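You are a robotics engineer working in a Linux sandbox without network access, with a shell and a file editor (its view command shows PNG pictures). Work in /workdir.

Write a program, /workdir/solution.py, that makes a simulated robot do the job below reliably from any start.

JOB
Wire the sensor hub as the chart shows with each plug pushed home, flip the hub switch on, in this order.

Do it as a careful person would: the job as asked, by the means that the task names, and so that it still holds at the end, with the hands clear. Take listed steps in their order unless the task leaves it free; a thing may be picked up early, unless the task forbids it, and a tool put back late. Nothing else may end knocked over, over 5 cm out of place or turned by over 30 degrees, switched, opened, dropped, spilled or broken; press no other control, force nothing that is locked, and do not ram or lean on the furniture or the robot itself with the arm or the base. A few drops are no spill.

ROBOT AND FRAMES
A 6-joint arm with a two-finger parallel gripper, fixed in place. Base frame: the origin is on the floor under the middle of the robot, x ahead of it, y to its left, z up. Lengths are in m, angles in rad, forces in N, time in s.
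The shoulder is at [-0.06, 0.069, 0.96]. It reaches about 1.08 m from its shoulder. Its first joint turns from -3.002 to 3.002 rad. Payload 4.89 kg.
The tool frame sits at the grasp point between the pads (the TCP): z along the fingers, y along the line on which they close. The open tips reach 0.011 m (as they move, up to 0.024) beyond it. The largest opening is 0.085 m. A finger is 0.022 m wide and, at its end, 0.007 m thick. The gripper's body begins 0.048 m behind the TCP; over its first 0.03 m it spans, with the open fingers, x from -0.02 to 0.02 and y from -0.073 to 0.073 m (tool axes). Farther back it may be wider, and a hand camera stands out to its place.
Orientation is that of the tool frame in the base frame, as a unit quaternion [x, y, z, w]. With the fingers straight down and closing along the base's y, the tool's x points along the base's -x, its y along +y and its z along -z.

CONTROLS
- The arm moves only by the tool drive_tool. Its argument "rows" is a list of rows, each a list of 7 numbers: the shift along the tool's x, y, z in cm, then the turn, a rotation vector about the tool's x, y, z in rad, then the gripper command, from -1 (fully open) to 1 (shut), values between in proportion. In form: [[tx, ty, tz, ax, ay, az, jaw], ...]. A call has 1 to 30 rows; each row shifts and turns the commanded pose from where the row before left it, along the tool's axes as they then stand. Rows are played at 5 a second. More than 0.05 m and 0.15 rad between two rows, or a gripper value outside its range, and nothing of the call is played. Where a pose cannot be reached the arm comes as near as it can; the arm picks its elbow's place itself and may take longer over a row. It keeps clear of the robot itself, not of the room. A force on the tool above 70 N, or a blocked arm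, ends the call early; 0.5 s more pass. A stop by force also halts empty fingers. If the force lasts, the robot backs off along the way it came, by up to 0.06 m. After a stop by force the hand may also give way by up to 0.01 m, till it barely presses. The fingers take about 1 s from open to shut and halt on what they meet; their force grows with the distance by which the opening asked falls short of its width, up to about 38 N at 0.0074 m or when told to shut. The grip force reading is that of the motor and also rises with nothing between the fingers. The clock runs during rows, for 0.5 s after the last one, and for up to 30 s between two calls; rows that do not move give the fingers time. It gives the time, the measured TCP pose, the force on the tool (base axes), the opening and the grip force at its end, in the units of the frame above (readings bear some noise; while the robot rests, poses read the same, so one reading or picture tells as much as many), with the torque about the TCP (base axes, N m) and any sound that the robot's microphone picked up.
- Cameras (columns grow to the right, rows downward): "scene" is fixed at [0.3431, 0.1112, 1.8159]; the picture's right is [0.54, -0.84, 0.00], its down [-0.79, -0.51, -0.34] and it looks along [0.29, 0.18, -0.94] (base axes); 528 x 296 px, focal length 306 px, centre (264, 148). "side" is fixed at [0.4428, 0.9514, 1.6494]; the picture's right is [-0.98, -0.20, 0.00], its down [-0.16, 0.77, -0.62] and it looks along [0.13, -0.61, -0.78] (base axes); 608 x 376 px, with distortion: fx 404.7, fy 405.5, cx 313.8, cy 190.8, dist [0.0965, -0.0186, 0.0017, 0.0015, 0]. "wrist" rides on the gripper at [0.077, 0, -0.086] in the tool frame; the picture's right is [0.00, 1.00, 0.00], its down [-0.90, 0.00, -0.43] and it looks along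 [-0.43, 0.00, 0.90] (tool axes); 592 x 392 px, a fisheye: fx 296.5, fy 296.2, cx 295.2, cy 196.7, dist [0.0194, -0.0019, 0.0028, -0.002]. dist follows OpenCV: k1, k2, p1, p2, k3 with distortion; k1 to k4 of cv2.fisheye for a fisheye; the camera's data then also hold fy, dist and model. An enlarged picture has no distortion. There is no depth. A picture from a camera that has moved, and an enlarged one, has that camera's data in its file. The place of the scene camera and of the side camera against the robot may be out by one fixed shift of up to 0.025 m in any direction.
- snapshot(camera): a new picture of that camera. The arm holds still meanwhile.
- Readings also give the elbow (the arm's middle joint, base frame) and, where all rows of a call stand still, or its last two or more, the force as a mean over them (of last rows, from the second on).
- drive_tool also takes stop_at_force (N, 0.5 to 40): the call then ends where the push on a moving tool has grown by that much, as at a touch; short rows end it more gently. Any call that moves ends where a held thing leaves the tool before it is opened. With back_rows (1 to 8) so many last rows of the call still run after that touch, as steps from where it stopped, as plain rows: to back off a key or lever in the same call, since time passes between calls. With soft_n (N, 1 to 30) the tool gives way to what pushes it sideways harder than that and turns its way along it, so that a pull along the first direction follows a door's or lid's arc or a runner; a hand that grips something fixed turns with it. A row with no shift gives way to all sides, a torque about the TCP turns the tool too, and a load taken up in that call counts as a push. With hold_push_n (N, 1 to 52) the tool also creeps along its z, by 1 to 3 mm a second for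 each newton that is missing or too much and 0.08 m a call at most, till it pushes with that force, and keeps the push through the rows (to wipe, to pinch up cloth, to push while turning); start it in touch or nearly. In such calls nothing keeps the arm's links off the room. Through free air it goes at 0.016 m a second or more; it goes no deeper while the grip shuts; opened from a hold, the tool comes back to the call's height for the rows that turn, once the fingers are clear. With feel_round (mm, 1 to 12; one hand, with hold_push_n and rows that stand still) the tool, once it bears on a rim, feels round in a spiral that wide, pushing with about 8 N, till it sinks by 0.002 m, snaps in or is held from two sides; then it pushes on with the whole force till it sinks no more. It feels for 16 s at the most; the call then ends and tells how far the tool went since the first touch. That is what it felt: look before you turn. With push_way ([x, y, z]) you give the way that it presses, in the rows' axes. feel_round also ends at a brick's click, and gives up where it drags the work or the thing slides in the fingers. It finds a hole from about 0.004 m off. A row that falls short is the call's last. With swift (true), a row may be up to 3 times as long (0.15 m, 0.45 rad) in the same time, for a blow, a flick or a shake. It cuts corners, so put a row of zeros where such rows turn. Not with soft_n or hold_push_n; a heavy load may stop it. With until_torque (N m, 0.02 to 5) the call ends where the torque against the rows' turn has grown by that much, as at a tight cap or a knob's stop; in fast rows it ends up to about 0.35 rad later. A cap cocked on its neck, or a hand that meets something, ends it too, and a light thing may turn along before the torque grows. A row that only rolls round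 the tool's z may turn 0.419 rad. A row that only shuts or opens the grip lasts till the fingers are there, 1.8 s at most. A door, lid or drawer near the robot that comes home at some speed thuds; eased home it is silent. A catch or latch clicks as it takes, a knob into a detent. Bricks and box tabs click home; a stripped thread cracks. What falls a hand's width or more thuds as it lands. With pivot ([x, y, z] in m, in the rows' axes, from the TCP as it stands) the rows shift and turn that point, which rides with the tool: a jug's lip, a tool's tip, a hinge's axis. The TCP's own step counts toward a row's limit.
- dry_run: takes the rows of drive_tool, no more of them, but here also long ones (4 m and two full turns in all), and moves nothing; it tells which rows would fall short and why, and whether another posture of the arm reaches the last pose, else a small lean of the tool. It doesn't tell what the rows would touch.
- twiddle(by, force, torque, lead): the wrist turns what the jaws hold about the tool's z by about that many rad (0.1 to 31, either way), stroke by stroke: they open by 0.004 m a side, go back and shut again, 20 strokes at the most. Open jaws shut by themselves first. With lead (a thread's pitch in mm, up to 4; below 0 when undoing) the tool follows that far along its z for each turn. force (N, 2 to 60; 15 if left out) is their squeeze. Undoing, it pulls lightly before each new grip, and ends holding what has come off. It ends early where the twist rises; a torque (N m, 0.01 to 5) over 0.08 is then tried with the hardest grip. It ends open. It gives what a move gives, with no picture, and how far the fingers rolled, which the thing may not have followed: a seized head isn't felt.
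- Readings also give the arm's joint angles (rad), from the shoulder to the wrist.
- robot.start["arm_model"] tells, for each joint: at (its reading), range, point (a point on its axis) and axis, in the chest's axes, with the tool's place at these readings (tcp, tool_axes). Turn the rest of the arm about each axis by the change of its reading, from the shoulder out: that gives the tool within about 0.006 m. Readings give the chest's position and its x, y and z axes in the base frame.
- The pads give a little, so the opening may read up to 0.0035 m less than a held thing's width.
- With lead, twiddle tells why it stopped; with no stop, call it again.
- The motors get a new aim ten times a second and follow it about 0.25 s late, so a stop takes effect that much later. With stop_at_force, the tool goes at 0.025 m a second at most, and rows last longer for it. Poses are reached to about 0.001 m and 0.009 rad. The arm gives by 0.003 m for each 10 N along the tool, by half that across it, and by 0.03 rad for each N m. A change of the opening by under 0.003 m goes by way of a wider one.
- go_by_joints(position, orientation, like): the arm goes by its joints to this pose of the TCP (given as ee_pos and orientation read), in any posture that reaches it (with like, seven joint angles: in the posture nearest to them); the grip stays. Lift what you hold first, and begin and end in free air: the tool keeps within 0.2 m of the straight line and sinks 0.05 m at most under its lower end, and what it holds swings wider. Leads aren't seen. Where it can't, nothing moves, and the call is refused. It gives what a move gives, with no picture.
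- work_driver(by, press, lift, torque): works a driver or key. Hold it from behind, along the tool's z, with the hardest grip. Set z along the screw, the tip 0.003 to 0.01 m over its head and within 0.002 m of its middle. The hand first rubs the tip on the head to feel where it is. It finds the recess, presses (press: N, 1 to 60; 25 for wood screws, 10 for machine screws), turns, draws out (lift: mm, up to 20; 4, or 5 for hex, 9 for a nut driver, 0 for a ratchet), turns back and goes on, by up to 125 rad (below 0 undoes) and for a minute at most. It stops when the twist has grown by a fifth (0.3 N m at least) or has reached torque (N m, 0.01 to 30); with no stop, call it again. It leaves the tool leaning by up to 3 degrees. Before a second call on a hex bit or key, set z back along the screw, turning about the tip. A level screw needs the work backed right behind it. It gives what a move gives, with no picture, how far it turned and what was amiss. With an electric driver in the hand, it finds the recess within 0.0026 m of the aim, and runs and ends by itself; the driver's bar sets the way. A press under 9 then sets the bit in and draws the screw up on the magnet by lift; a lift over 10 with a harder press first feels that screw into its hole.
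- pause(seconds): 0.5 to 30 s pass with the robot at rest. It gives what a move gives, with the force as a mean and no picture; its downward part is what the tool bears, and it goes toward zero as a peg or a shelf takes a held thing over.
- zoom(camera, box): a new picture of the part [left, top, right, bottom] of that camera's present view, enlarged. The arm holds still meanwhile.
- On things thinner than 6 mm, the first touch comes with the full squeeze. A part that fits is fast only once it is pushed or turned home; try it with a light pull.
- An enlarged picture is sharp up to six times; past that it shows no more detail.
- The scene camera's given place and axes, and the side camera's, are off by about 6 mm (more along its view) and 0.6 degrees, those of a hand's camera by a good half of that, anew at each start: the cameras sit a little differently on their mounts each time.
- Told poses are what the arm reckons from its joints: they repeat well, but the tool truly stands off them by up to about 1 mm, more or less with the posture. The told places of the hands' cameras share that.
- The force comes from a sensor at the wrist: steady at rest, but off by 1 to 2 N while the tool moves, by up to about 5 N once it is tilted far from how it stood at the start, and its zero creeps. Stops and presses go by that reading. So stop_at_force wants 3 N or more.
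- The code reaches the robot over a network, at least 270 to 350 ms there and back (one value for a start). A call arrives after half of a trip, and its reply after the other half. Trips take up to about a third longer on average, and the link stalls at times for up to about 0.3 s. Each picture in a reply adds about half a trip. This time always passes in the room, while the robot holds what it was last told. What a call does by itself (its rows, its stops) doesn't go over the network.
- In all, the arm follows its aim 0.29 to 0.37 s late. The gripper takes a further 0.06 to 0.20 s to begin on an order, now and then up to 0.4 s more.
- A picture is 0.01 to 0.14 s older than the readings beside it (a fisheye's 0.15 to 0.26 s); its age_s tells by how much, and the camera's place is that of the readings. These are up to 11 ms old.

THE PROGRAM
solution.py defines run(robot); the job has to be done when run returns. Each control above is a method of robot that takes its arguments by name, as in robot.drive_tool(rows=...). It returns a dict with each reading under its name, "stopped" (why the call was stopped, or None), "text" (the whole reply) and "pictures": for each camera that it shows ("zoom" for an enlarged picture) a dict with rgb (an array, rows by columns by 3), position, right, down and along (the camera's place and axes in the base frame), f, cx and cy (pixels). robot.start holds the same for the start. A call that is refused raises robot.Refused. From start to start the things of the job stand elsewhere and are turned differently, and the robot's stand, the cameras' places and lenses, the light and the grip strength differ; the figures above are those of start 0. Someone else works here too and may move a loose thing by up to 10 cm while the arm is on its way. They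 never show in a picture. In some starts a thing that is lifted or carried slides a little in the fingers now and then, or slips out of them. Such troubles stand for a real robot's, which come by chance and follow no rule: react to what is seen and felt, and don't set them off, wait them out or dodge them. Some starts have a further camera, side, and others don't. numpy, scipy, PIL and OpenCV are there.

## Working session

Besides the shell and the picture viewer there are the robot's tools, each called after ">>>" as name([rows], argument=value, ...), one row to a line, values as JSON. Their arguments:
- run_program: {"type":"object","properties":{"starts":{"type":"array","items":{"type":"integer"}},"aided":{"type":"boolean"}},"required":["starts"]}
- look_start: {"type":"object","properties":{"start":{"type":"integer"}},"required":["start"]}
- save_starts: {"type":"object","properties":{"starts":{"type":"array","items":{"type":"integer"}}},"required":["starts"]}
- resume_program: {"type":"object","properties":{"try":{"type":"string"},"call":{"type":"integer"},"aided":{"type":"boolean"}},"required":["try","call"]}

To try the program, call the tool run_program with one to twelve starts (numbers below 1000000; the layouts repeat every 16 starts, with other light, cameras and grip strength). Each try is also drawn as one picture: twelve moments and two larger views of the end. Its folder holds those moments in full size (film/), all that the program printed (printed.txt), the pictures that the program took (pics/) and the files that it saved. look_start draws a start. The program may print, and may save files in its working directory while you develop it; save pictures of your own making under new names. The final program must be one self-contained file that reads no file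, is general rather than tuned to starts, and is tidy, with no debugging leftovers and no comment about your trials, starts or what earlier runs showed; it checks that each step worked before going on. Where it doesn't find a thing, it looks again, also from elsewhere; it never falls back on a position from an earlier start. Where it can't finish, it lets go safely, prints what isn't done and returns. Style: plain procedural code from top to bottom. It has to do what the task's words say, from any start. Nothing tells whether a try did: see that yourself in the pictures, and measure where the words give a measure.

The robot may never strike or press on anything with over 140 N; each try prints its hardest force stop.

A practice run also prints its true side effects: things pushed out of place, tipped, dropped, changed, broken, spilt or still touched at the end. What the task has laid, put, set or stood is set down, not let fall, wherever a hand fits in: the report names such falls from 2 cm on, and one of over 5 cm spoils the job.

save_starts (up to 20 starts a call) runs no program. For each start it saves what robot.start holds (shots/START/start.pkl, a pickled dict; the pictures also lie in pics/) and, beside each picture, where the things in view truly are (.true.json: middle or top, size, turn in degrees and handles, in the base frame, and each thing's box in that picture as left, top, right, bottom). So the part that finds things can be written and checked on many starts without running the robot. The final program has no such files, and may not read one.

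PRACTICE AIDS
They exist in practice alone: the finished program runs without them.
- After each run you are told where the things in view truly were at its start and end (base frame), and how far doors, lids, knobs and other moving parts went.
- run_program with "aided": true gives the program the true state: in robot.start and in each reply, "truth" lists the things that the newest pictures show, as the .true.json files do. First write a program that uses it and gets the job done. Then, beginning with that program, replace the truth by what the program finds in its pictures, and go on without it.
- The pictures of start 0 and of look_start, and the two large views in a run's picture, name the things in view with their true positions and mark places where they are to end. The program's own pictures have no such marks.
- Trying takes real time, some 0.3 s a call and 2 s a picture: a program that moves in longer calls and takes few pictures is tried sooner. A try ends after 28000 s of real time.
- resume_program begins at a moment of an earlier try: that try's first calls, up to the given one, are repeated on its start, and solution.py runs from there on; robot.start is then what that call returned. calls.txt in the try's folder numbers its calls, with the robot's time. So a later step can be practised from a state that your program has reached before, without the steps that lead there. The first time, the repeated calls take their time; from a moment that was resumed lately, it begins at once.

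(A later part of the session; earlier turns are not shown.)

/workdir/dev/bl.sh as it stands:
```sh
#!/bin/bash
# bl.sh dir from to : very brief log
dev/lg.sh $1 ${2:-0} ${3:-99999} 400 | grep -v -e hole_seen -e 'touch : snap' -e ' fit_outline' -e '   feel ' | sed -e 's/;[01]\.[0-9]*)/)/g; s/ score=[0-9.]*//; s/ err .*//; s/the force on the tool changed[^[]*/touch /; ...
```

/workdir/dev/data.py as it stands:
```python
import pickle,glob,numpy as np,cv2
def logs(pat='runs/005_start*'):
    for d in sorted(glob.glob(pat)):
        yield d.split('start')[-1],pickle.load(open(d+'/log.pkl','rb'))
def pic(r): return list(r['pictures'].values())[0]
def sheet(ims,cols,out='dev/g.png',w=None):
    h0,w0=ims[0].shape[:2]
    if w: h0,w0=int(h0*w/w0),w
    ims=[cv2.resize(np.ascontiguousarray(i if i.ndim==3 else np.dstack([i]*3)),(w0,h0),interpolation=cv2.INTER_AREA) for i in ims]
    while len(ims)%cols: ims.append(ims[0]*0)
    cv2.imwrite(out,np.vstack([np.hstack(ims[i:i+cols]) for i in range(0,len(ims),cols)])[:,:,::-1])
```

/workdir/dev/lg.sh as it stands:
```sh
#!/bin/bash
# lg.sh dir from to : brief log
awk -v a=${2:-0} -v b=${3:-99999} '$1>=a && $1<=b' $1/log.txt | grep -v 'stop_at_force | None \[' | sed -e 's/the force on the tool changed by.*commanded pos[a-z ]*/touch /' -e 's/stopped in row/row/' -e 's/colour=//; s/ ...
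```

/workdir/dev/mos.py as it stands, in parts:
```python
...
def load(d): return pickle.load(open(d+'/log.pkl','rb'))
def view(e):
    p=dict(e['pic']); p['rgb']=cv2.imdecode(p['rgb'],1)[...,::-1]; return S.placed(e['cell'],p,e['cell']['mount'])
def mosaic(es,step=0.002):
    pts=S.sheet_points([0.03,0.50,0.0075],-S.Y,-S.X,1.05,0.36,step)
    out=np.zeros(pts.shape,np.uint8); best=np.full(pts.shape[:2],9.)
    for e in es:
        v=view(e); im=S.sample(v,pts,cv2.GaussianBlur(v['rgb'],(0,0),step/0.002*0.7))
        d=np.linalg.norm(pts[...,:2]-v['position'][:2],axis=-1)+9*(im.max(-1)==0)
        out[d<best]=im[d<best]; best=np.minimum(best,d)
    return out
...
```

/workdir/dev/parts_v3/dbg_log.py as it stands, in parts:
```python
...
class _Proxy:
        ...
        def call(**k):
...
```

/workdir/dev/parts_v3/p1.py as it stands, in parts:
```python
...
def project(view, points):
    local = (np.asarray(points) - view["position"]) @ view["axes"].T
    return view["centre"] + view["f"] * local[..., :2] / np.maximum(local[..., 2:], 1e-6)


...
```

View /workdir/dev/g.png

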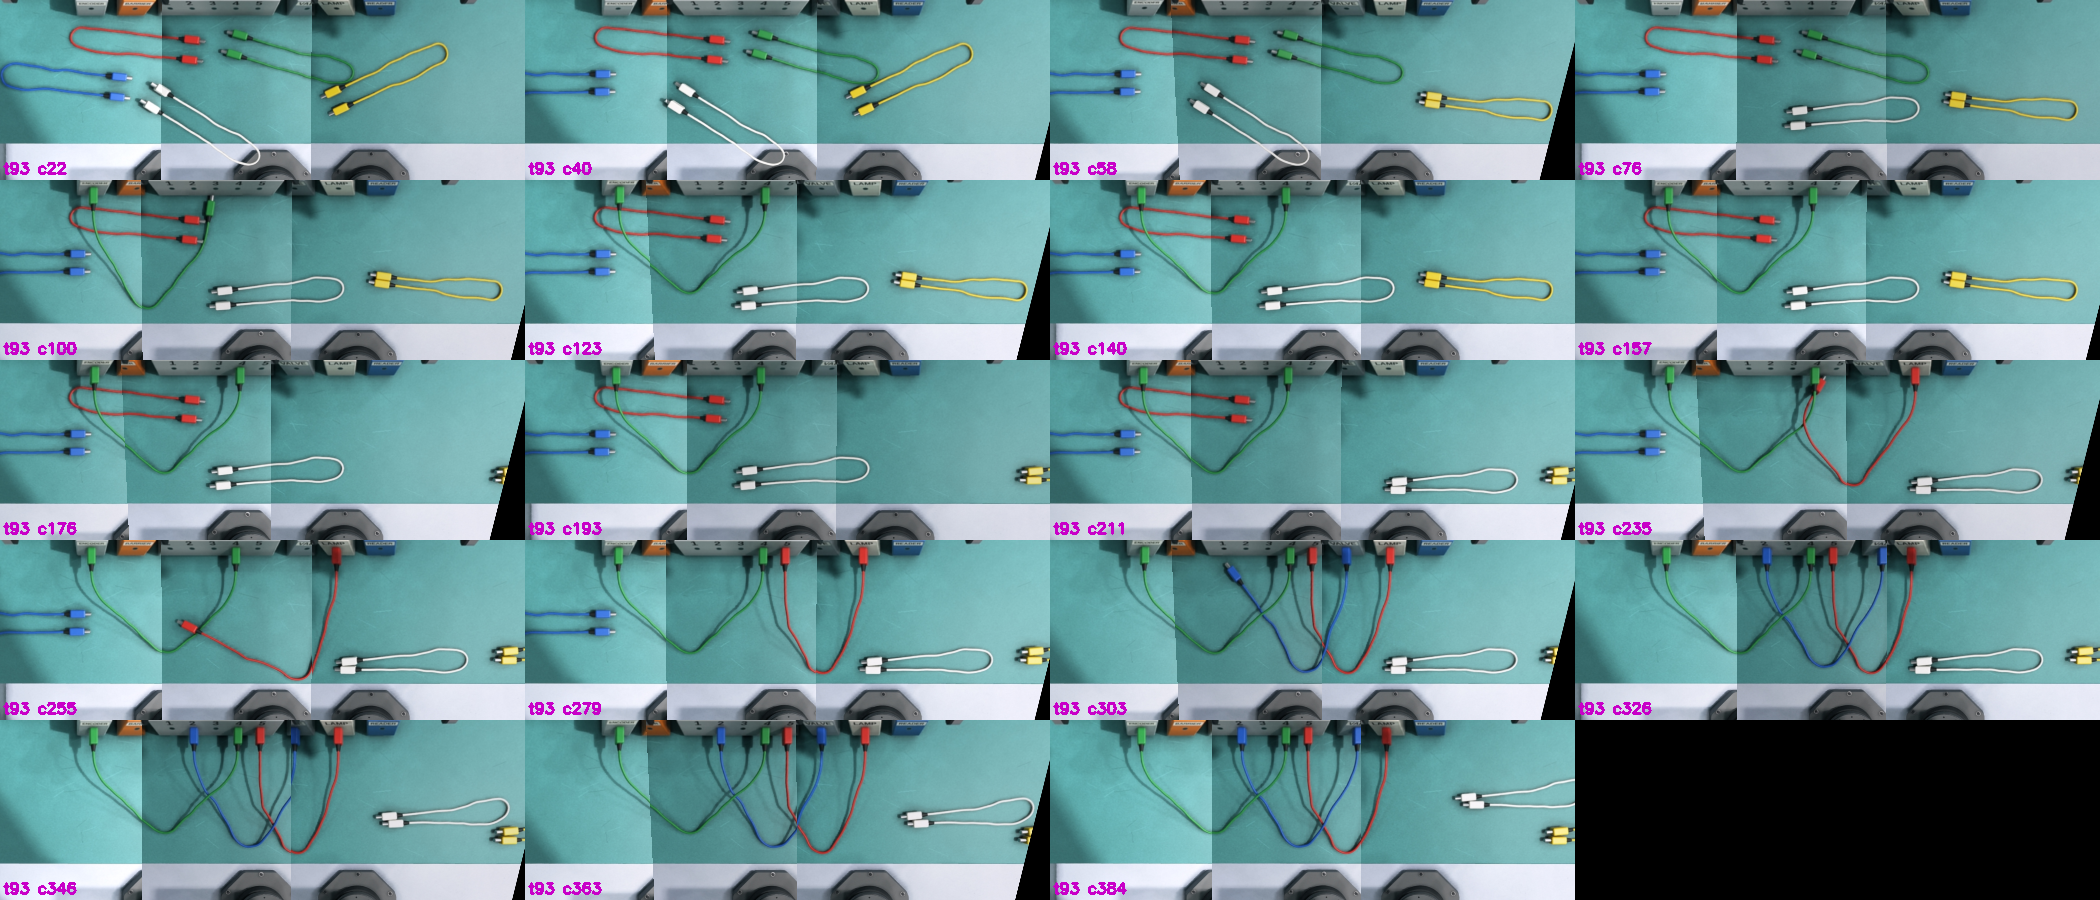

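```bash
cd /workdir; awk '$1>316 && $1<381' runs/014_start93/log.txt | sed 's/the force on the tool changed.*commanded pos/touch/' | cut -c1-170; sed -n 128,133p runs/014_start93/calls.txt; for d in runs/014_*; do grep -B3 'take False' $d/log.txt | grep -e 'row [0-9]*:' -e 'take False' | sed 's/the force on the tool changed.*commanded pos/touch/; s/stop_at_force | stopped in//; s/ opening=0.0/ o/; s/ready=//; s/  */ /g' | cut -c1-110 | sed "s/^/${d: -2}/"; done | head -70
```

```text
 316.4 c123 survey b(-152,346,-88;0.96) b(-117,345,-88;0.97) r(-87,123,-96;0.96) r(-49,116,-96;0.97) w(-191,51,96;0.98) w(-221,54,96;0.97) y(-161,-268,80;1.00) y(-177,-26
 316.4 c123 next_plug white [-190.9 51.2] -0.261 0
 323.9 c127 close_look {colour=white middle=[-190.4 52.2 7.5] yaw=96.5 pitch=0.000 score=0.987} err [-0.9 -0.1 0.3]
 332.1 c129       stop_at_force | stopped in row 10: the force on the tool changed by as much as was asked; the commanded po [-188.8 42.7 33.6] F -1 0 2 w 24.3
 338.0 c132       stop_at_force | None [-187.8 32.4 71.7] F -1 0 -1 w 27.6
 339.4 c133 take False {yaw=96.5 point=[-190.1 49.2 7.5] opening=0.024 cost=0.112 ready=True lean=15.0 way=1} tilt 15 w 27.6
 343.7 c134       stop_at_force | None [-187.5 32.6 139.7] F -0 -0 -2 w 27.6
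 357.2 c140 survey b(-117,345,-88;0.93) b(-152,347,-88;0.92) r(-50,115,-96;1.02) r(-88,122,-96;1.01) w(-191,52,96;0.95) w(-221,56,96;0.96) y(-161,-266,80;0.98) y(-177,-26
 357.2 c140 next_plug white [-190.9 52.2] -0.261 0
 365.0 c144 close_look {colour=white middle=[-190.4 52.2 7.5] yaw=96.5 pitch=0.000 score=0.991} err [-0.8 -0.1 0.3]
 373.3 c146       stop_at_force | stopped in row 10: the force on the tool changed by as much as was asked; the commanded po [-187.7 42.7 33.4] F -1 0 1 w 23.9
 379.2 c149       stop_at_force | None [-187.0 32.1 71.7] F -1 -0 -2 w 27.2
 380.6 c150 take False {yaw=96.5 point=[-190.1 49.2 7.5] opening=0.024 cost=2.1 ready=True lean=15.0 way=1} tilt 15 w 27.2
128 329.2 s drive_tool
129 332.1 s drive_tool
130 333.5 s drive_tool
131 335.4 s drive_tool
132 338.0 s drive_tool
133 339.4 s drive_tool
83 292.1 c111 row 11: the force on the tool changed by as much as was asked; the commanded po [-123.5 -25.6 35.3
83 299.4 c115 take False {yaw=86.6 point=[-123.1 -18.8 8.8] o24 cost=3.2 True lean=15.0 way=1} tilt 14 w 27.1
83 332.2 c128 row 10: the force on the tool changed by as much as was asked; the commanded po [-122.6 -19.4 35.4
83 339.4 c132 take False {yaw=86.3 point=[-122.6 -12.9 8.7] o24 cost=0.160 True lean=15.0 way=1} tilt 14 w 26.9
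83 371.9 c145 row 10: the force on the tool changed by as much as was asked; the commanded po [-122.5 -26.4 34.9
83 379.1 c149 take False {yaw=86.6 point=[-123.0 -19.1 8.0] o24 cost=2.1 True lean=15.0 way=1} tilt 16 w 27.6
83 412.2 c162 row 11: the force on the tool changed by as much as was asked; the commanded po [-122.9 -19.9 35.7
83 419.5 c166 take False {yaw=86.5 point=[-122.7 -13.1 8.1] o24 cost=2.2 True lean=15.0 way=1} tilt 16 w 27.1
83 453.8 c179 row 10: the force on the tool changed by as much as was asked; the commanded po [-124.0 -33.2 33.2
83 461.0 c183 take False {yaw=86.6 point=[-123.7 -27.0 9.2] o24 cost=3.9 False lean=15.0 way=1} tilt 14 w 26.9
83 494.3 c196 row 10: the force on the tool changed by as much as was asked; the commanded po [-122.1 -10.0 35.3
83 501.5 c200 take False {yaw=86.4 point=[-122.1 -4.1 8.3] o24 cost=4.0 False lean=15.0 way=1} tilt 14 w 26.9
83 534.2 c213 row 10: the force on the tool changed by as much as was asked; the commanded po [-123.1 -25.2 35.2
83 541.8 c217 take False {yaw=86.4 point=[-123.1 -18.8 8.7] o24 cost=4.1 True lean=15.0 way=1} tilt 14 w 26.9
83 622.4 c251 row 10: the force on the tool changed by as much as was asked; the commanded po [-121.3 24.5 42.1]
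83 629.7 c255 take False {yaw=65.2 point=[-117.5 32.4 8.6] o24 cost=1.7 True lean=15.0 way=1} tilt 15 w 27.1
83 660.8 c268 row 10: the force on the tool changed by as much as was asked; the commanded po [-123.1 21.0 35.7]
83 668.1 c272 take False {yaw=65.2 point=[-120.1 27.0 8.1] o24 cost=2.0 True lean=15.0 way=1} tilt 13 w 26.9
83 700.0 c285 row 10: the force on the tool changed by as much as was asked; the commanded po [-121.2 21.9 35.4]
83 707.2 c289 take False {yaw=65.2 point=[-120.0 26.9 8.4] o24 cost=2.1 True lean=15.0 way=1} tilt 13 w 27.1
831099.9 c433 row 11: the force on the tool changed by as much as was asked; the commanded po [-204.0 -583.2 28.
831107.2 c437 take False {yaw=-89.8 point=[-204.7 -582.7 2.0] o24 cost=5.3 False way=0} tilt 0 w 26.9
831193.0 c471 row 11: the force on the tool changed by as much as was asked; the commanded po [-151.1 -311.0 33.
831200.2 c475 take False {yaw=-88.1 point=[-152.1 -313.1 9.8] o24 cost=4.6 False lean=15.0 way=-1} tilt 8 w 27.6
84 326.7 c129 row 10: the force on the tool changed by as much as was asked; the commanded po [-182.1 41.3 34.9]
84 333.9 c133 take False {yaw=98.7 point=[-183.3 48.9 8.6] o24 cost=0.086 True lean=15.0 way=1} tilt 16 w 26.6
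84 366.5 c146 row 10: the force on the tool changed by as much as was asked; the commanded po [-181.9 42.0 35.1]
84 373.8 c150 take False {yaw=98.8 point=[-183.4 48.5 8.8] o24 cost=2.2 True lean=15.0 way=1} tilt 15 w 27.4
84 406.0 c163 row 10: the force on the tool changed by as much as was asked; the commanded po [-182.3 44.0 35.2]
84 413.3 c167 take False {yaw=-81.1 point=[-181.6 37.8 8.1] o24 cost=4.0 False lean=15.0 way=-1} tilt 13 w 27.4
84 445.8 c180 row 10: the force on the tool changed by as much as was asked; the commanded po [-184.1 62.2 35.1]
84 453.1 c184 take False {yaw=-81.1 point=[-184.3 55.9 8.0] o24 cost=3.9 False lean=15.0 way=-1} tilt 14 w 26.3
84 485.5 c197 row 10: the force on the tool changed by as much as was asked; the commanded po [-183.5 53.4 35.1]
84 492.7 c201 take False {yaw=98.7 point=[-185.1 60.7 8.8] o24 cost=4.1 False lean=15.0 way=1} tilt 15 w 27.4
84 856.6 c339 row 11: the force on the tool changed by as much as was asked; the commanded po [-172.7 394.7 34.9
84 863.9 c343 take False {yaw=97.8 point=[-173.1 394.9 8.4] o24 cost=4.7 False lean=15.0 way=-1} tilt 5 w 27.4
84 896.1 c356 row 10: the force on the tool changed by as much as was asked; the commanded po [-173.6 394.3 37.0
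84 903.4 c360 take False {yaw=-81.9 point=[-172.5 386.3 7.5] o24 cost=3.4 True lean=15.0 way=1} tilt 15 w 27.4
89 891.4 c349 row 12: the force on the tool changed by as much as was asked; the commanded po [-148.5 -506.3 33.
89 898.5 c353 take False {yaw=-88.1 point=[-148.8 -508.0 8.6] o24 cost=5.1 False lean=15.0 way=-1} tilt 9 w 27.2
89 931.9 c366 row 10: the force on the tool changed by as much as was asked; the commanded po [-149.4 -501.9 36.
89 939.0 c370 take False {yaw=90.2 point=[-149.5 -493.7 9.7] o24 cost=3.5 True lean=15.0 way=1} tilt 17 w 27.2
891084.2 c436 row 11: the force on the tool changed by as much as was asked; the commanded po [-143.7 -484.2 34.
891091.2 c440 take False {yaw=-112.8 point=[-144.8 -485.9 8.5] o24 cost=4.7 False lean=15.0 way=-1} tilt 8 w 26.
92 376.2 c148 row 11: the force on the tool changed by as much as was asked; the commanded po [-84.3 139.1 34.5]
92 383.2 c152 take False {yaw=-95.5 point=[-86.1 131.8 9.4] o24 cost=0.040 True lean=15.0 way=1} tilt 17 w 27.5
92 416.3 c165 row 10: the force on the tool changed by as much as was asked; the commanded po [-83.4 140.9 34.3]
92 423.3 c169 take False {yaw=-95.5 point=[-85.8 132.0 9.1] o24 cost=2.0 True lean=15.0 way=1} tilt 18 w 27.2
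92 626.2 c251 row 10: the force on the tool changed by as much as was asked; the commanded po [-148.2 -282.3 34.
92 633.2 c255 take False {yaw=92.0 point=[-149.4 -272.3 10.6] o24 cost=0.083 True lean=15.0 way=1} tilt 22 w 27.
92 665.8 c268 row 10: the force on the tool changed by as much as was asked; the commanded po [-149.5 -281.8 34.
92 672.7 c272 take False {yaw=92.0 point=[-149.4 -272.3 10.7] o24 cost=2.0 True lean=15.0 way=1} tilt 21 w 27.2
92 752.7 c307 row 10: the force on the tool changed by as much as was asked; the commanded po [-136.3 -233.0 32.
92 759.6 c311 take False {yaw=55.1 point=[-133.6 -226.9 7.5] o24 cost=0.308 True lean=15.0 way=1} tilt 15 w 26.7
92 790.7 c324 row 11: the force on the tool changed by as much as was asked; the commanded po [-134.1 -227.2 31.
92 797.7 c328 take False {yaw=55.2 point=[-130.1 -221.9 8.2] o24 cost=0.206 True lean=15.0 way=1} tilt 18 w 26.7
93 332.1 c129 row 10: the force on the tool changed by as much as was asked; the commanded po [-188.8 42.7 33.6]
93 339.4 c133 take False {yaw=96.5 point=[-190.1 49.2 7.5] o24 cost=0.112 True lean=15.0 way=1} tilt 15 w 27.6
93 373.3 c146 row 10: the force on the tool changed by as much as was asked; the commanded po [-187.7 42.7 33.4]
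93 380.6 c150 take False {yaw=96.5 point=[-190.1 49.2 7.5] o24 cost=2.1 True lean=15.0 way=1} tilt 15 w 27.2
93 470.7 c182 row 10: the force on the tool changed by as much as was asked; the commanded po [-189.5 45.8 34.5]
93 478.0 c186 take False {yaw=-83.5 point=[-188.7 38.3 7.5] o24 cost=4.0 False lean=15.0 way=-1} tilt 15 w 27.2
93 914.8 c352 row 11: the force on the tool changed by as much as was asked; the commanded po [-174.6 -307.3 35.
93 922.2 c356 take False {yaw=-87.6 point=[-175.3 -310.2 8.4] o24 cost=5.1 False lean=15.0 way=-1} tilt 10 w 27.
931234.3 c484 row 11: the force on the tool changed by as much as was asked; the commanded po [-217.1 -78.1 28.6
931241.4 c488 take False {yaw=-54.0 point=[-217.1 -78.0 2.0] o13 cost=14.9 False way=0} tilt 0 w 22.4
95 590.5 c218 row 11: the force on the tool changed by as much as was asked; the commanded po [-130.0 41.9 28.7]
95 598.2 c222 take False {yaw=12.8 point=[-131.0 42.0 2.0] o24 cost=8.7 False way=0} tilt 0 w 26.7
951155.1 c436 take False {yaw=-76.9 point=[-205.6 -110.7 12.8] o24 cost=0.562 True lean=15.0 way=1} tilt 10 w 24
951197.0 c454 take False {yaw=-76.7 point=[-203.5 -113.2 12.0] o24 cost=2.6 True lean=15.0 way=1} tilt 11 w 24.4
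```

```bash
cd /workdir; cat > dev/t21.py <<'EOF'
import sys,re,numpy as np
rows=[]
for d in sys.argv[1:]:
    z=None
    for l in open(d+'/log.txt'):
        if ' survey' in l:
            P=[(c,float(x),float(y),float(a)) for c,x,y,a in re.findall(r'(\w)\((-?\d+),(-?\d+),(-?\d+);',l)]; z=None
        m=re.search(r'stopped in row.* \[(\S+) (\S+) (\S+)\] F',l)
        if m: z=float(m[3])
        m=re.search(r'take (\w+) \{yaw=(\S+) point=\[(\S+) (\S+) (\S+)\].*way=(-?1)\} tilt (\d+)',l)
        if m:
            p=np.array([float(m[3]),float(m[4])]); a=np.radians(float(m[2])); u=np.array([np.cos(a),np.sin(a)]); v=np.array([-u[1],u[0]])
            Q=sorted(P,key=lambda q:np.linalg.norm(q[1:3]-p))[1:2]
            if Q and np.linalg.norm(Q[0][1:3]-p)<45:
                e=Q[0][1:3]-p; rows.append((round(abs(e@v)),round(e@u),m[1][0],z and round(z)))
print(' '.join('%d,%d:%s%s'%(a,b,c,z or '') for a,b,c,z in sorted(rows,key=lambda r:r[0]) if a<38))
EOF
python3 dev/t21.py runs/011_* runs/014_*
```

```text
11,-30:F38 12,27:T33 14,38:T 14,39:T 15,-36:T34 15,-34:F34 15,-31:F35 15,-31:F34 15,-32:F34 15,-35:T33 16,38:T 16,-32:T 16,-32:F35 16,-36:T 17,34:T 18,-31:T 18,34:T 19,26:T 20,26:T 20,-29:T 20,24:T 20,30:T 22,-39:T 22,22:F37 22,-34:T 22,-29:T 23,33:T 24,17:T 24,18:F37 24,-26:T 24,31:T 26,-23:F42 27,5:F35 27,5:F35 27,-17:F36 28,-1:F35 28,4:F35 29,-13:F36 29,-24:T 29,-1:F35 29,-16:F35 29,5:F34 29,-20:F34 30,5:T35 30,-3:T 30,13:F32 30,0:T 30,-1:F35 30,13:F33 30,-9:F35 30,6:F35 30,19:T 30,7:F35 30,8:F35 30,-19:F35 30,0:F35 30,-4:F35 30,-1:F34 30,5:F34 30,16:T31 30,8:F34 30,10:F33 30,-1:T35 31,24:T 31,25:T 31,5:F35 31,-1:F36 31,-3:F34 31,2:F33 32,4:T 32,29:T 32,-3:F33 32,-2:T 32,2:T 33,10:T 33,-6:T 33,-3:F32 33,-24:T 34,29:T 34,24:T 34,-10:T 34,-3:T 34,4:T 35,1:F36 35,2:T 35,11:T33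 35,5:T 35,-21:T 36,1:T 36,6:T 36,18:T 37,6:T 37,-3:T 37,3:T
```

```bash
cd /workdir; cat > dev/pic.py <<'EOF'
# pic.py DIR:call[:x,y] ... : the zoom pictures at or before these calls, with a mark
import sys; sys.path.insert(0,'dev')
from mos import *
ims=[]
for a in sys.argv[1:]:
    d,n,*r=a.split(':'); e=[e for e in load('runs/'+d) if e['n']<=int(n)][-1]; v=view(e); im=v['rgb'].copy()
    if r:
        p=np.array([*map(float,r[0].split(',')),7.5])/1000; c=S.project(v,p).astype(int); cv2.circle(im,tuple(c),4,(255,0,255),-1)
        k=int(.085*v['f']/np.linalg.norm(p-v['position'])); im=cv2.getRectSubPix(im,(2*k,2*k),tuple(map(float,c)))
    im=cv2.resize(im,(int(330*im.shape[1]/im.shape[0]),330),interpolation=cv2.INTER_AREA); cv2.putText(im,d[-2:]+' c%d'%e['n'],(3,20),0,0.6,(255,0,255),2); ims.append(im)
sheet(ims,4)
EOF
python3 dev/pic.py 014_start82:214:-74,8 014_start82:216:-74,8 014_start95:432:-205,-110 014_start95:214:-131,42; awk '$1>570 && $1<640' runs/014_start82/log.txt | sed 's/the force on the tool changed.*commanded pos*/touch/' | cut -c1-150 | grep -v survey; dev/bl.sh runs/014_start95 780 9999 0 | grep -v -e close_look -e '^ *[0-9]* c[0-9]* row' | cut -c1-120 | sed 's/ opening=0.0/ o/' | awk '{$1=""; print}' | head -48
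```

```text
 570.5 c220 take True {yaw=-54.7 point=[-74.1 7.7 7.5] opening=0.024 cost=3.6 ready=True lean=15.0 way=1} tilt 16 w 15.7
 571.8 c221       stop_at_force | stopped in row 1: the force on the tool passed its limit at 70 N (the readings are from af [-78.1 11.7 37.3] F -5 -3
 574.6 c223       stop_at_force | stopped in row 3: touch [-78.0 12.4 37.4] F 0 1 -0 w 15.1
 576.0 c224 pull_through False
 577.2 c225       stop_at_force | stopped in row 2: touch [-78.1 12.4 37.6] F -1 -1 2 w 15.1
 582.6 c228       stop_at_force | None [-86.0 19.3 75.7] F -0 -1 -0 w 24.1
 584.0 c229 plug_in red False
 587.9 c230       stop_at_force | None [-86.5 19.0 140.7] F 0 -0 0 w 24.1
 599.6 c236 next_plug red [-69.8 7.8] -0.190 0
 606.8 c240 close_look {colour=red middle=[-70.3 9.7 7.5] yaw=-50.6 pitch=0.000 score=0.746} err [0.5 -1.4 0.3]
 614.2 c242       stop_at_force | None [-77.0 18.1 31.9] F -3 0 6 w 24.4
 617.7 c244 take True {yaw=-50.6 point=[-70.3 9.7 7.5] opening=0.024 cost=4.2 ready=True lean=25.0 way=1} tilt 25 w 15.7
 627.4 c245       stop_at_force | stopped in row 17: touch [-75.6 -110.9 166.2] F -0 -2 -0 w 15.7
 631.9 c247       stop_at_force | None [-75.7 -68.3 156.6] F -1 -2 0 w 15.7
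 631.9 c247 pull_through False
 638.1 c248       stop_at_force | stopped in row 27: touch [-75.1 -68.2 33.1] F -0 -1 0 w 15.1
 c300 take True {yaw=-93 point=[-162 -369 8] o24 cost=4 - l15 way=-1} tilt 6 w 14.8
 c305 lay_out [-137 -412 67]
 c312 next_plug blue [-175 298] -0.110 0
 c320 take True {yaw=-84 point=[-176 302 8] o24 cost=0.051 R l15 way=1} tilt 17 w 15.1
 c329 plug_in blue True
 c336 next_plug blue [-62 103] 0.100 110
 c344 take True {yaw=39 point=[-64 101 7] o24 cost=0.090 R l15 way=1} tilt 16 w 14.8
 c352 plug_in blue True
 c359 next_plug yellow [-141 -338] 0.230 0
 c367 take True {yaw=86 point=[-140 -340 8] o24 cost=0.040 R l15 way=1} tilt 17 w 14.8
 c376 plug_in yellow True
 c383 next_plug yellow [-142 -188] 0.140 -110
 c391 take True {yaw=-73 point=[-141 -188 10] o24 cost=4 R l15 way=1} tilt 5 w 15.1
 c394 pull_through False
 c398 plug_in yellow False
 c405 next_plug yellow [-134 -172] 0.140 -110
 c413 take True {yaw=-68 point=[-172 -82 2] o24 cost=6 - way=0} tilt 0 w 2.9
 c418 lay_out [-188 6 67]
 c425 next_plug yellow [-205 -116] 0.140 -110
 c436 take False {yaw=-76 point=[-205 -110 12] o24 cost=0.562 R l15 way=1} tilt 10 w 24.4
 c443 next_plug yellow [-205 -110] 0.140 -110
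 c454 take False {yaw=-76 point=[-203 -113 12] o24 cost=2 R l15 way=1} tilt 11 w 24.4
 c461 next_plug yellow [-203 -115] 0.140 -110
 c472 take False {yaw=-76 point=[-205 -107 12] o24 cost=3 R l15 way=1} tilt 12 w 24.9
 c479 next_plug yellow [-204 -109] 0.140 -110
 c490 take False {yaw=-76 point=[-203 -113 12] o24 cost=4 R l15 way=1} tilt 11 w 24.9
 c497 next_plug yellow [-204 -110] 0.140 -110
 c508 take False {yaw=-75 point=[-204 -107 13] o24 cost=6 R l15 way=1} tilt 11 w 24.9
 c515 next_plug yellow [-203 -115] 0.140 -110
 c526 take False {yaw=-75 point=[-201 -121 11] o24 cost=6 - l15 way=1} tilt 11 w 24.4
 c533 next_plug yellow [-203 -115] 0.140 -110
 c544 take False {yaw=-75 point=[-203 -113 11] o24 cost=7 R l15 way=1} tilt 12 w 24.9
 c551 next_plug yellow [-206 -110] 0.140 -110
 c561 take False {yaw=-76 point=[-216 -66 2] o13 cost=8 - way=0} tilt 0 w 22.3
 c568 next_plug yellow [-210 -117] 0.140 -110
 c579 take False {yaw=-81 point=[-210 -115 11] o24 cost=0.638 R l15 way=1} tilt 12 w 24.4
 c586 next_plug yellow [-211 -112] 0.140 -110
 c597 take False {yaw=-81 point=[-211 -108 12] o24 cost=1 R l15 way=1} tilt 13 w 24.9
 c604 next_plug yellow [-212 -112] 0.140 -110
 c615 take False {yaw=-81 point=[-211 -115 11] o24 cost=2 R l15 way=1} tilt 13 w 24.9
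 c622 next_plug yellow [-211 -117] 0.140 -110
 c633 take False {yaw=-81 point=[-212 -109 12] o24 cost=4 R l15 way=1} tilt 12 w 24.9
 c640 next_plug yellow [-212 -112] 0.140 -110
 c651 take False {yaw=-81 point=[-212 -115 12] o24 cost=4 R l15 way=1} tilt 14 w 24.9
 c658 next_plug yellow [-212 -112] 0.140 -110
 c669 take False {yaw=-81 point=[-213 -109 12] o24 cost=6 R l15 way=1} tilt 13 w 24.9
 c676 next_plug yellow [-211 -117] 0.140 -110
 c687 take False {yaw=-81 point=[-210 -124 11] o24 cost=6 - l15 way=1} tilt 13 w 24.4
```

View /workdir/dev/g.png

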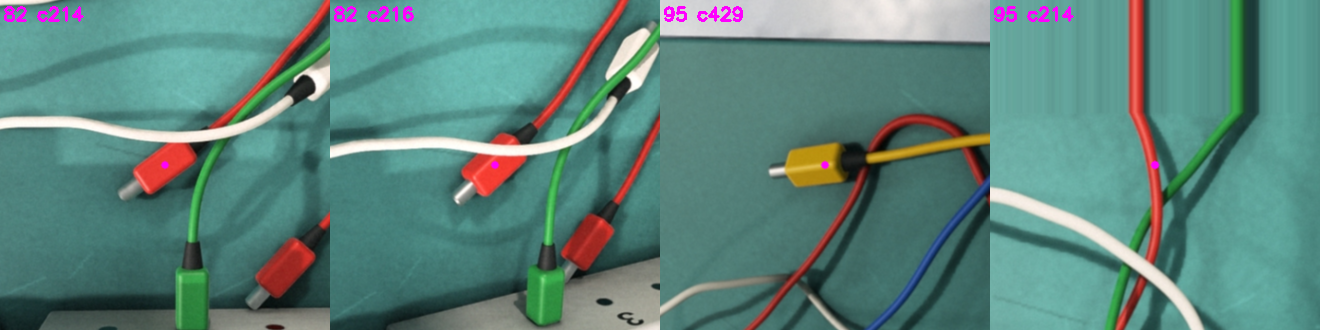

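```bash
cd /workdir; awk '$1>1105 && $1<1160' runs/014_start95/log.txt | sed 's/the force on the tool changed.*commanded pos*/touch/' | cut -c1-190 | grep -v survey; sed -n 426,437p runs/014_start95/calls.txt | tr '\n' ';'; python3 - <<'EOF'
import sys; sys.path.insert(0,'dev')
from mos import *
L=load('runs/014_start95')
for e in L:
    if 420<e['n']<445: print(e['n'],e['pose'][0].round(3))
print(e['cell']['origin'])
EOF
ls runs/014_start95/film | head -20; dev/bl.sh runs/014_start82 230 560 0 | grep -v -e close_look -e '^ *[0-9]* c[0-9]* row' | cut -c1-120 | sed 's/ opening=0.0/ o/'; python3 dev/mos.py 014_start82:95:345
```

```text
1107.2 c415       stop_at_force | None [-188.4 5.9 28.7] F -0 0 3 w 2.9
1111.3 c417       stop_at_force | None [-188.6 6.5 67.8] F -0 0 -1 w 11.6
1112.8 c418 lay_out [-188.6 6.5 67.7]
1117.2 c419       stop_at_force | None [-188.4 6.0 139.6] F -1 0 -0 w 11.6
1129.5 c425 next_plug yellow [-205.6 -116.2] 0.140 -110
1137.7 c429 close_look {colour=yellow middle=[-205.0 -113.6 12.5] yaw=-76.9 pitch=-4.6 score=0.931} err [-0.2 1.2 -1.2]
1145.7 c431       stop_at_force | None [-206.6 -107.0 31.4] F 0 0 0 w 23.5
1153.7 c435       stop_at_force | None [-208.1 -100.4 70.1] F 0 -0 -0 w 24.4
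1155.1 c436 take False {yaw=-76.9 point=[-205.6 -110.7 12.8] opening=0.024 cost=0.562 ready=True lean=15.0 way=1} tilt 10 w 24.4
1159.4 c437       stop_at_force | None [-208.7 -100.5 140.7] F 0 0 0 w 24.4
426 1134.5 s drive_tool;427 1134.9 s zoom;428 1137.7 s drive_tool;429 1138.0 s zoom;430 1142.4 s drive_tool;431 1145.7 s drive_tool;432 1147.4 s drive_tool;433 1148.9 s drive_tool;434 1151.0 s drive_tool;435 1153.7 s drive_tool;436 1155.1 s drive_tool;437 1159.4 s drive_tool;421 [-0.084 -0.242  0.282]
423 [-0.084  0.057  0.283]
425 [-0.118  0.327  0.289]
427 [-0.152 -0.116  0.195]
429 [-0.192 -0.025  0.187]
439 [-0.084 -0.203  0.281]
441 [-0.085  0.097  0.282]
443 [-0.128  0.355  0.293]
[0.84029398 0.18923845 0.73969698]
00_0s.png
01_55s.png
02_113s.png
03_220s.png
04_353s.png
05_547s.png
06_793s.png
07_982s.png
08_1214s.png
09_1575s.png
10_1938s.png
11_2270s.png
 244 c96 next_plug yellow [-215 -129] 0.229 0
 264 c105 take True {yaw=59 point=[-215 -130 8] o24 cost=0.053 R l15 way=1} tilt 16 w 15.1
 304 c114 plug_in yellow True
 320 c121 next_plug yellow [-153 -103] 0.139 -110
 337 c129 take True {yaw=-53 point=[-155 -99 9] o24 cost=0.096 R l15 way=1} tilt 18 w 14.8
 364 c137 plug_in yellow True
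 379 c144 next_plug green [-116 -79] 0.309 0
 397 c152 take True {yaw=99 point=[-115 -83 7] o24 cost=2 R l15 way=1} tilt 15 w 14.8
 435 c161 plug_in green True
 449 c168 next_plug green [-17 20] 0.019 -110
 467 c176 take True {yaw=56 point=[-27 4 7] o24 cost=6 - l15 way=1} tilt 22 w 15.9
 481 c182 lay_out [-111 75 83]
 497 c189 next_plug green [-88 78] 0.019 -110
 514 c197 take True {yaw=6 point=[-91 77 7] o24 cost=0.112 R l15 way=1} tilt 15 w 14.8
 534 c205 plug_in green True
 549 c212 next_plug red [-74 7] -0.190 0
```

View /workdir/dev/g.png

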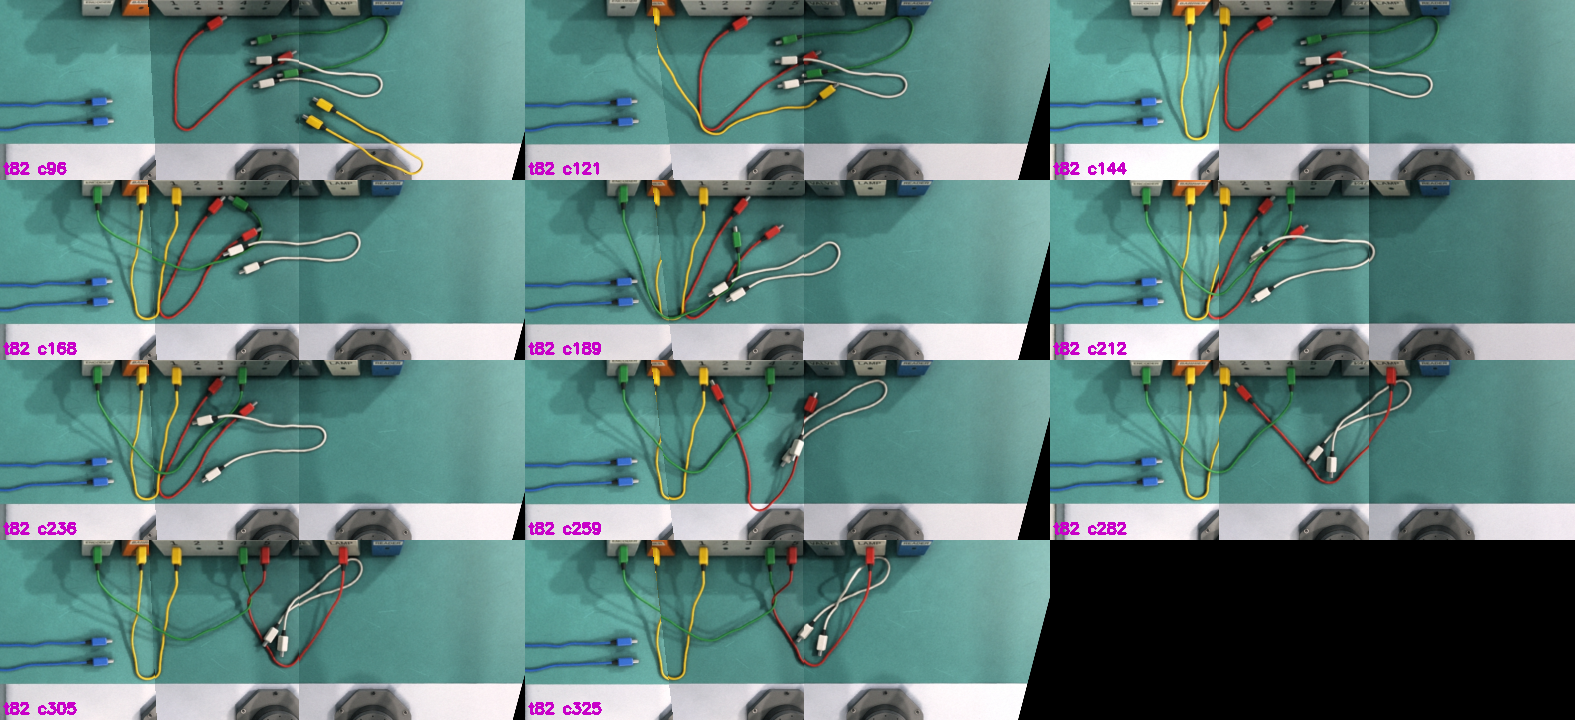

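```bash
cd /workdir; dev/lg.sh runs/014_start82 25 235 400| grep -v -e close_look -e hole_seen | cut -c1-150 | sed 's/ opening=0.0/ o/; s/  */ /g' | grep -v survey;  python3 dev/mos.py 014_start82:0:95 014_start89:325:460
```

```text
 26.7 c16 read_chart
 60.9 c28 take True {yaw=72.0 point=[-175.6 53.8 2.0] o24 cost=5.0 ready=False way=0} tilt 0 w 3.5
 77.2 c33 draw_back white -0.160
 110.9 c46 take True {yaw=-60.0 point=[-90.7 233.3 2.0] o24 cost=4.9 ready=False way=0} tilt 0 w 3.5
 124.2 c51 draw_back red 0.090
 157.8 c64 take True {yaw=-80.0 point=[-105.7 2.3 2.0] o24 cost=4.8 ready=False way=0} tilt 0 w 3.5
 176.0 c69 draw_back white -0.220
 195.0 c76 next_plug green [-111.5 -49.4] 0.309 0
 213.7 c84 take True {yaw=-71.8 point=[-72.2 -136.2 2.0] o24 cost=6.0 ready=False way=0} tilt 0 w 3.5
 226.6 c89 lay_out [-107.4 -196.5 67.7]
```

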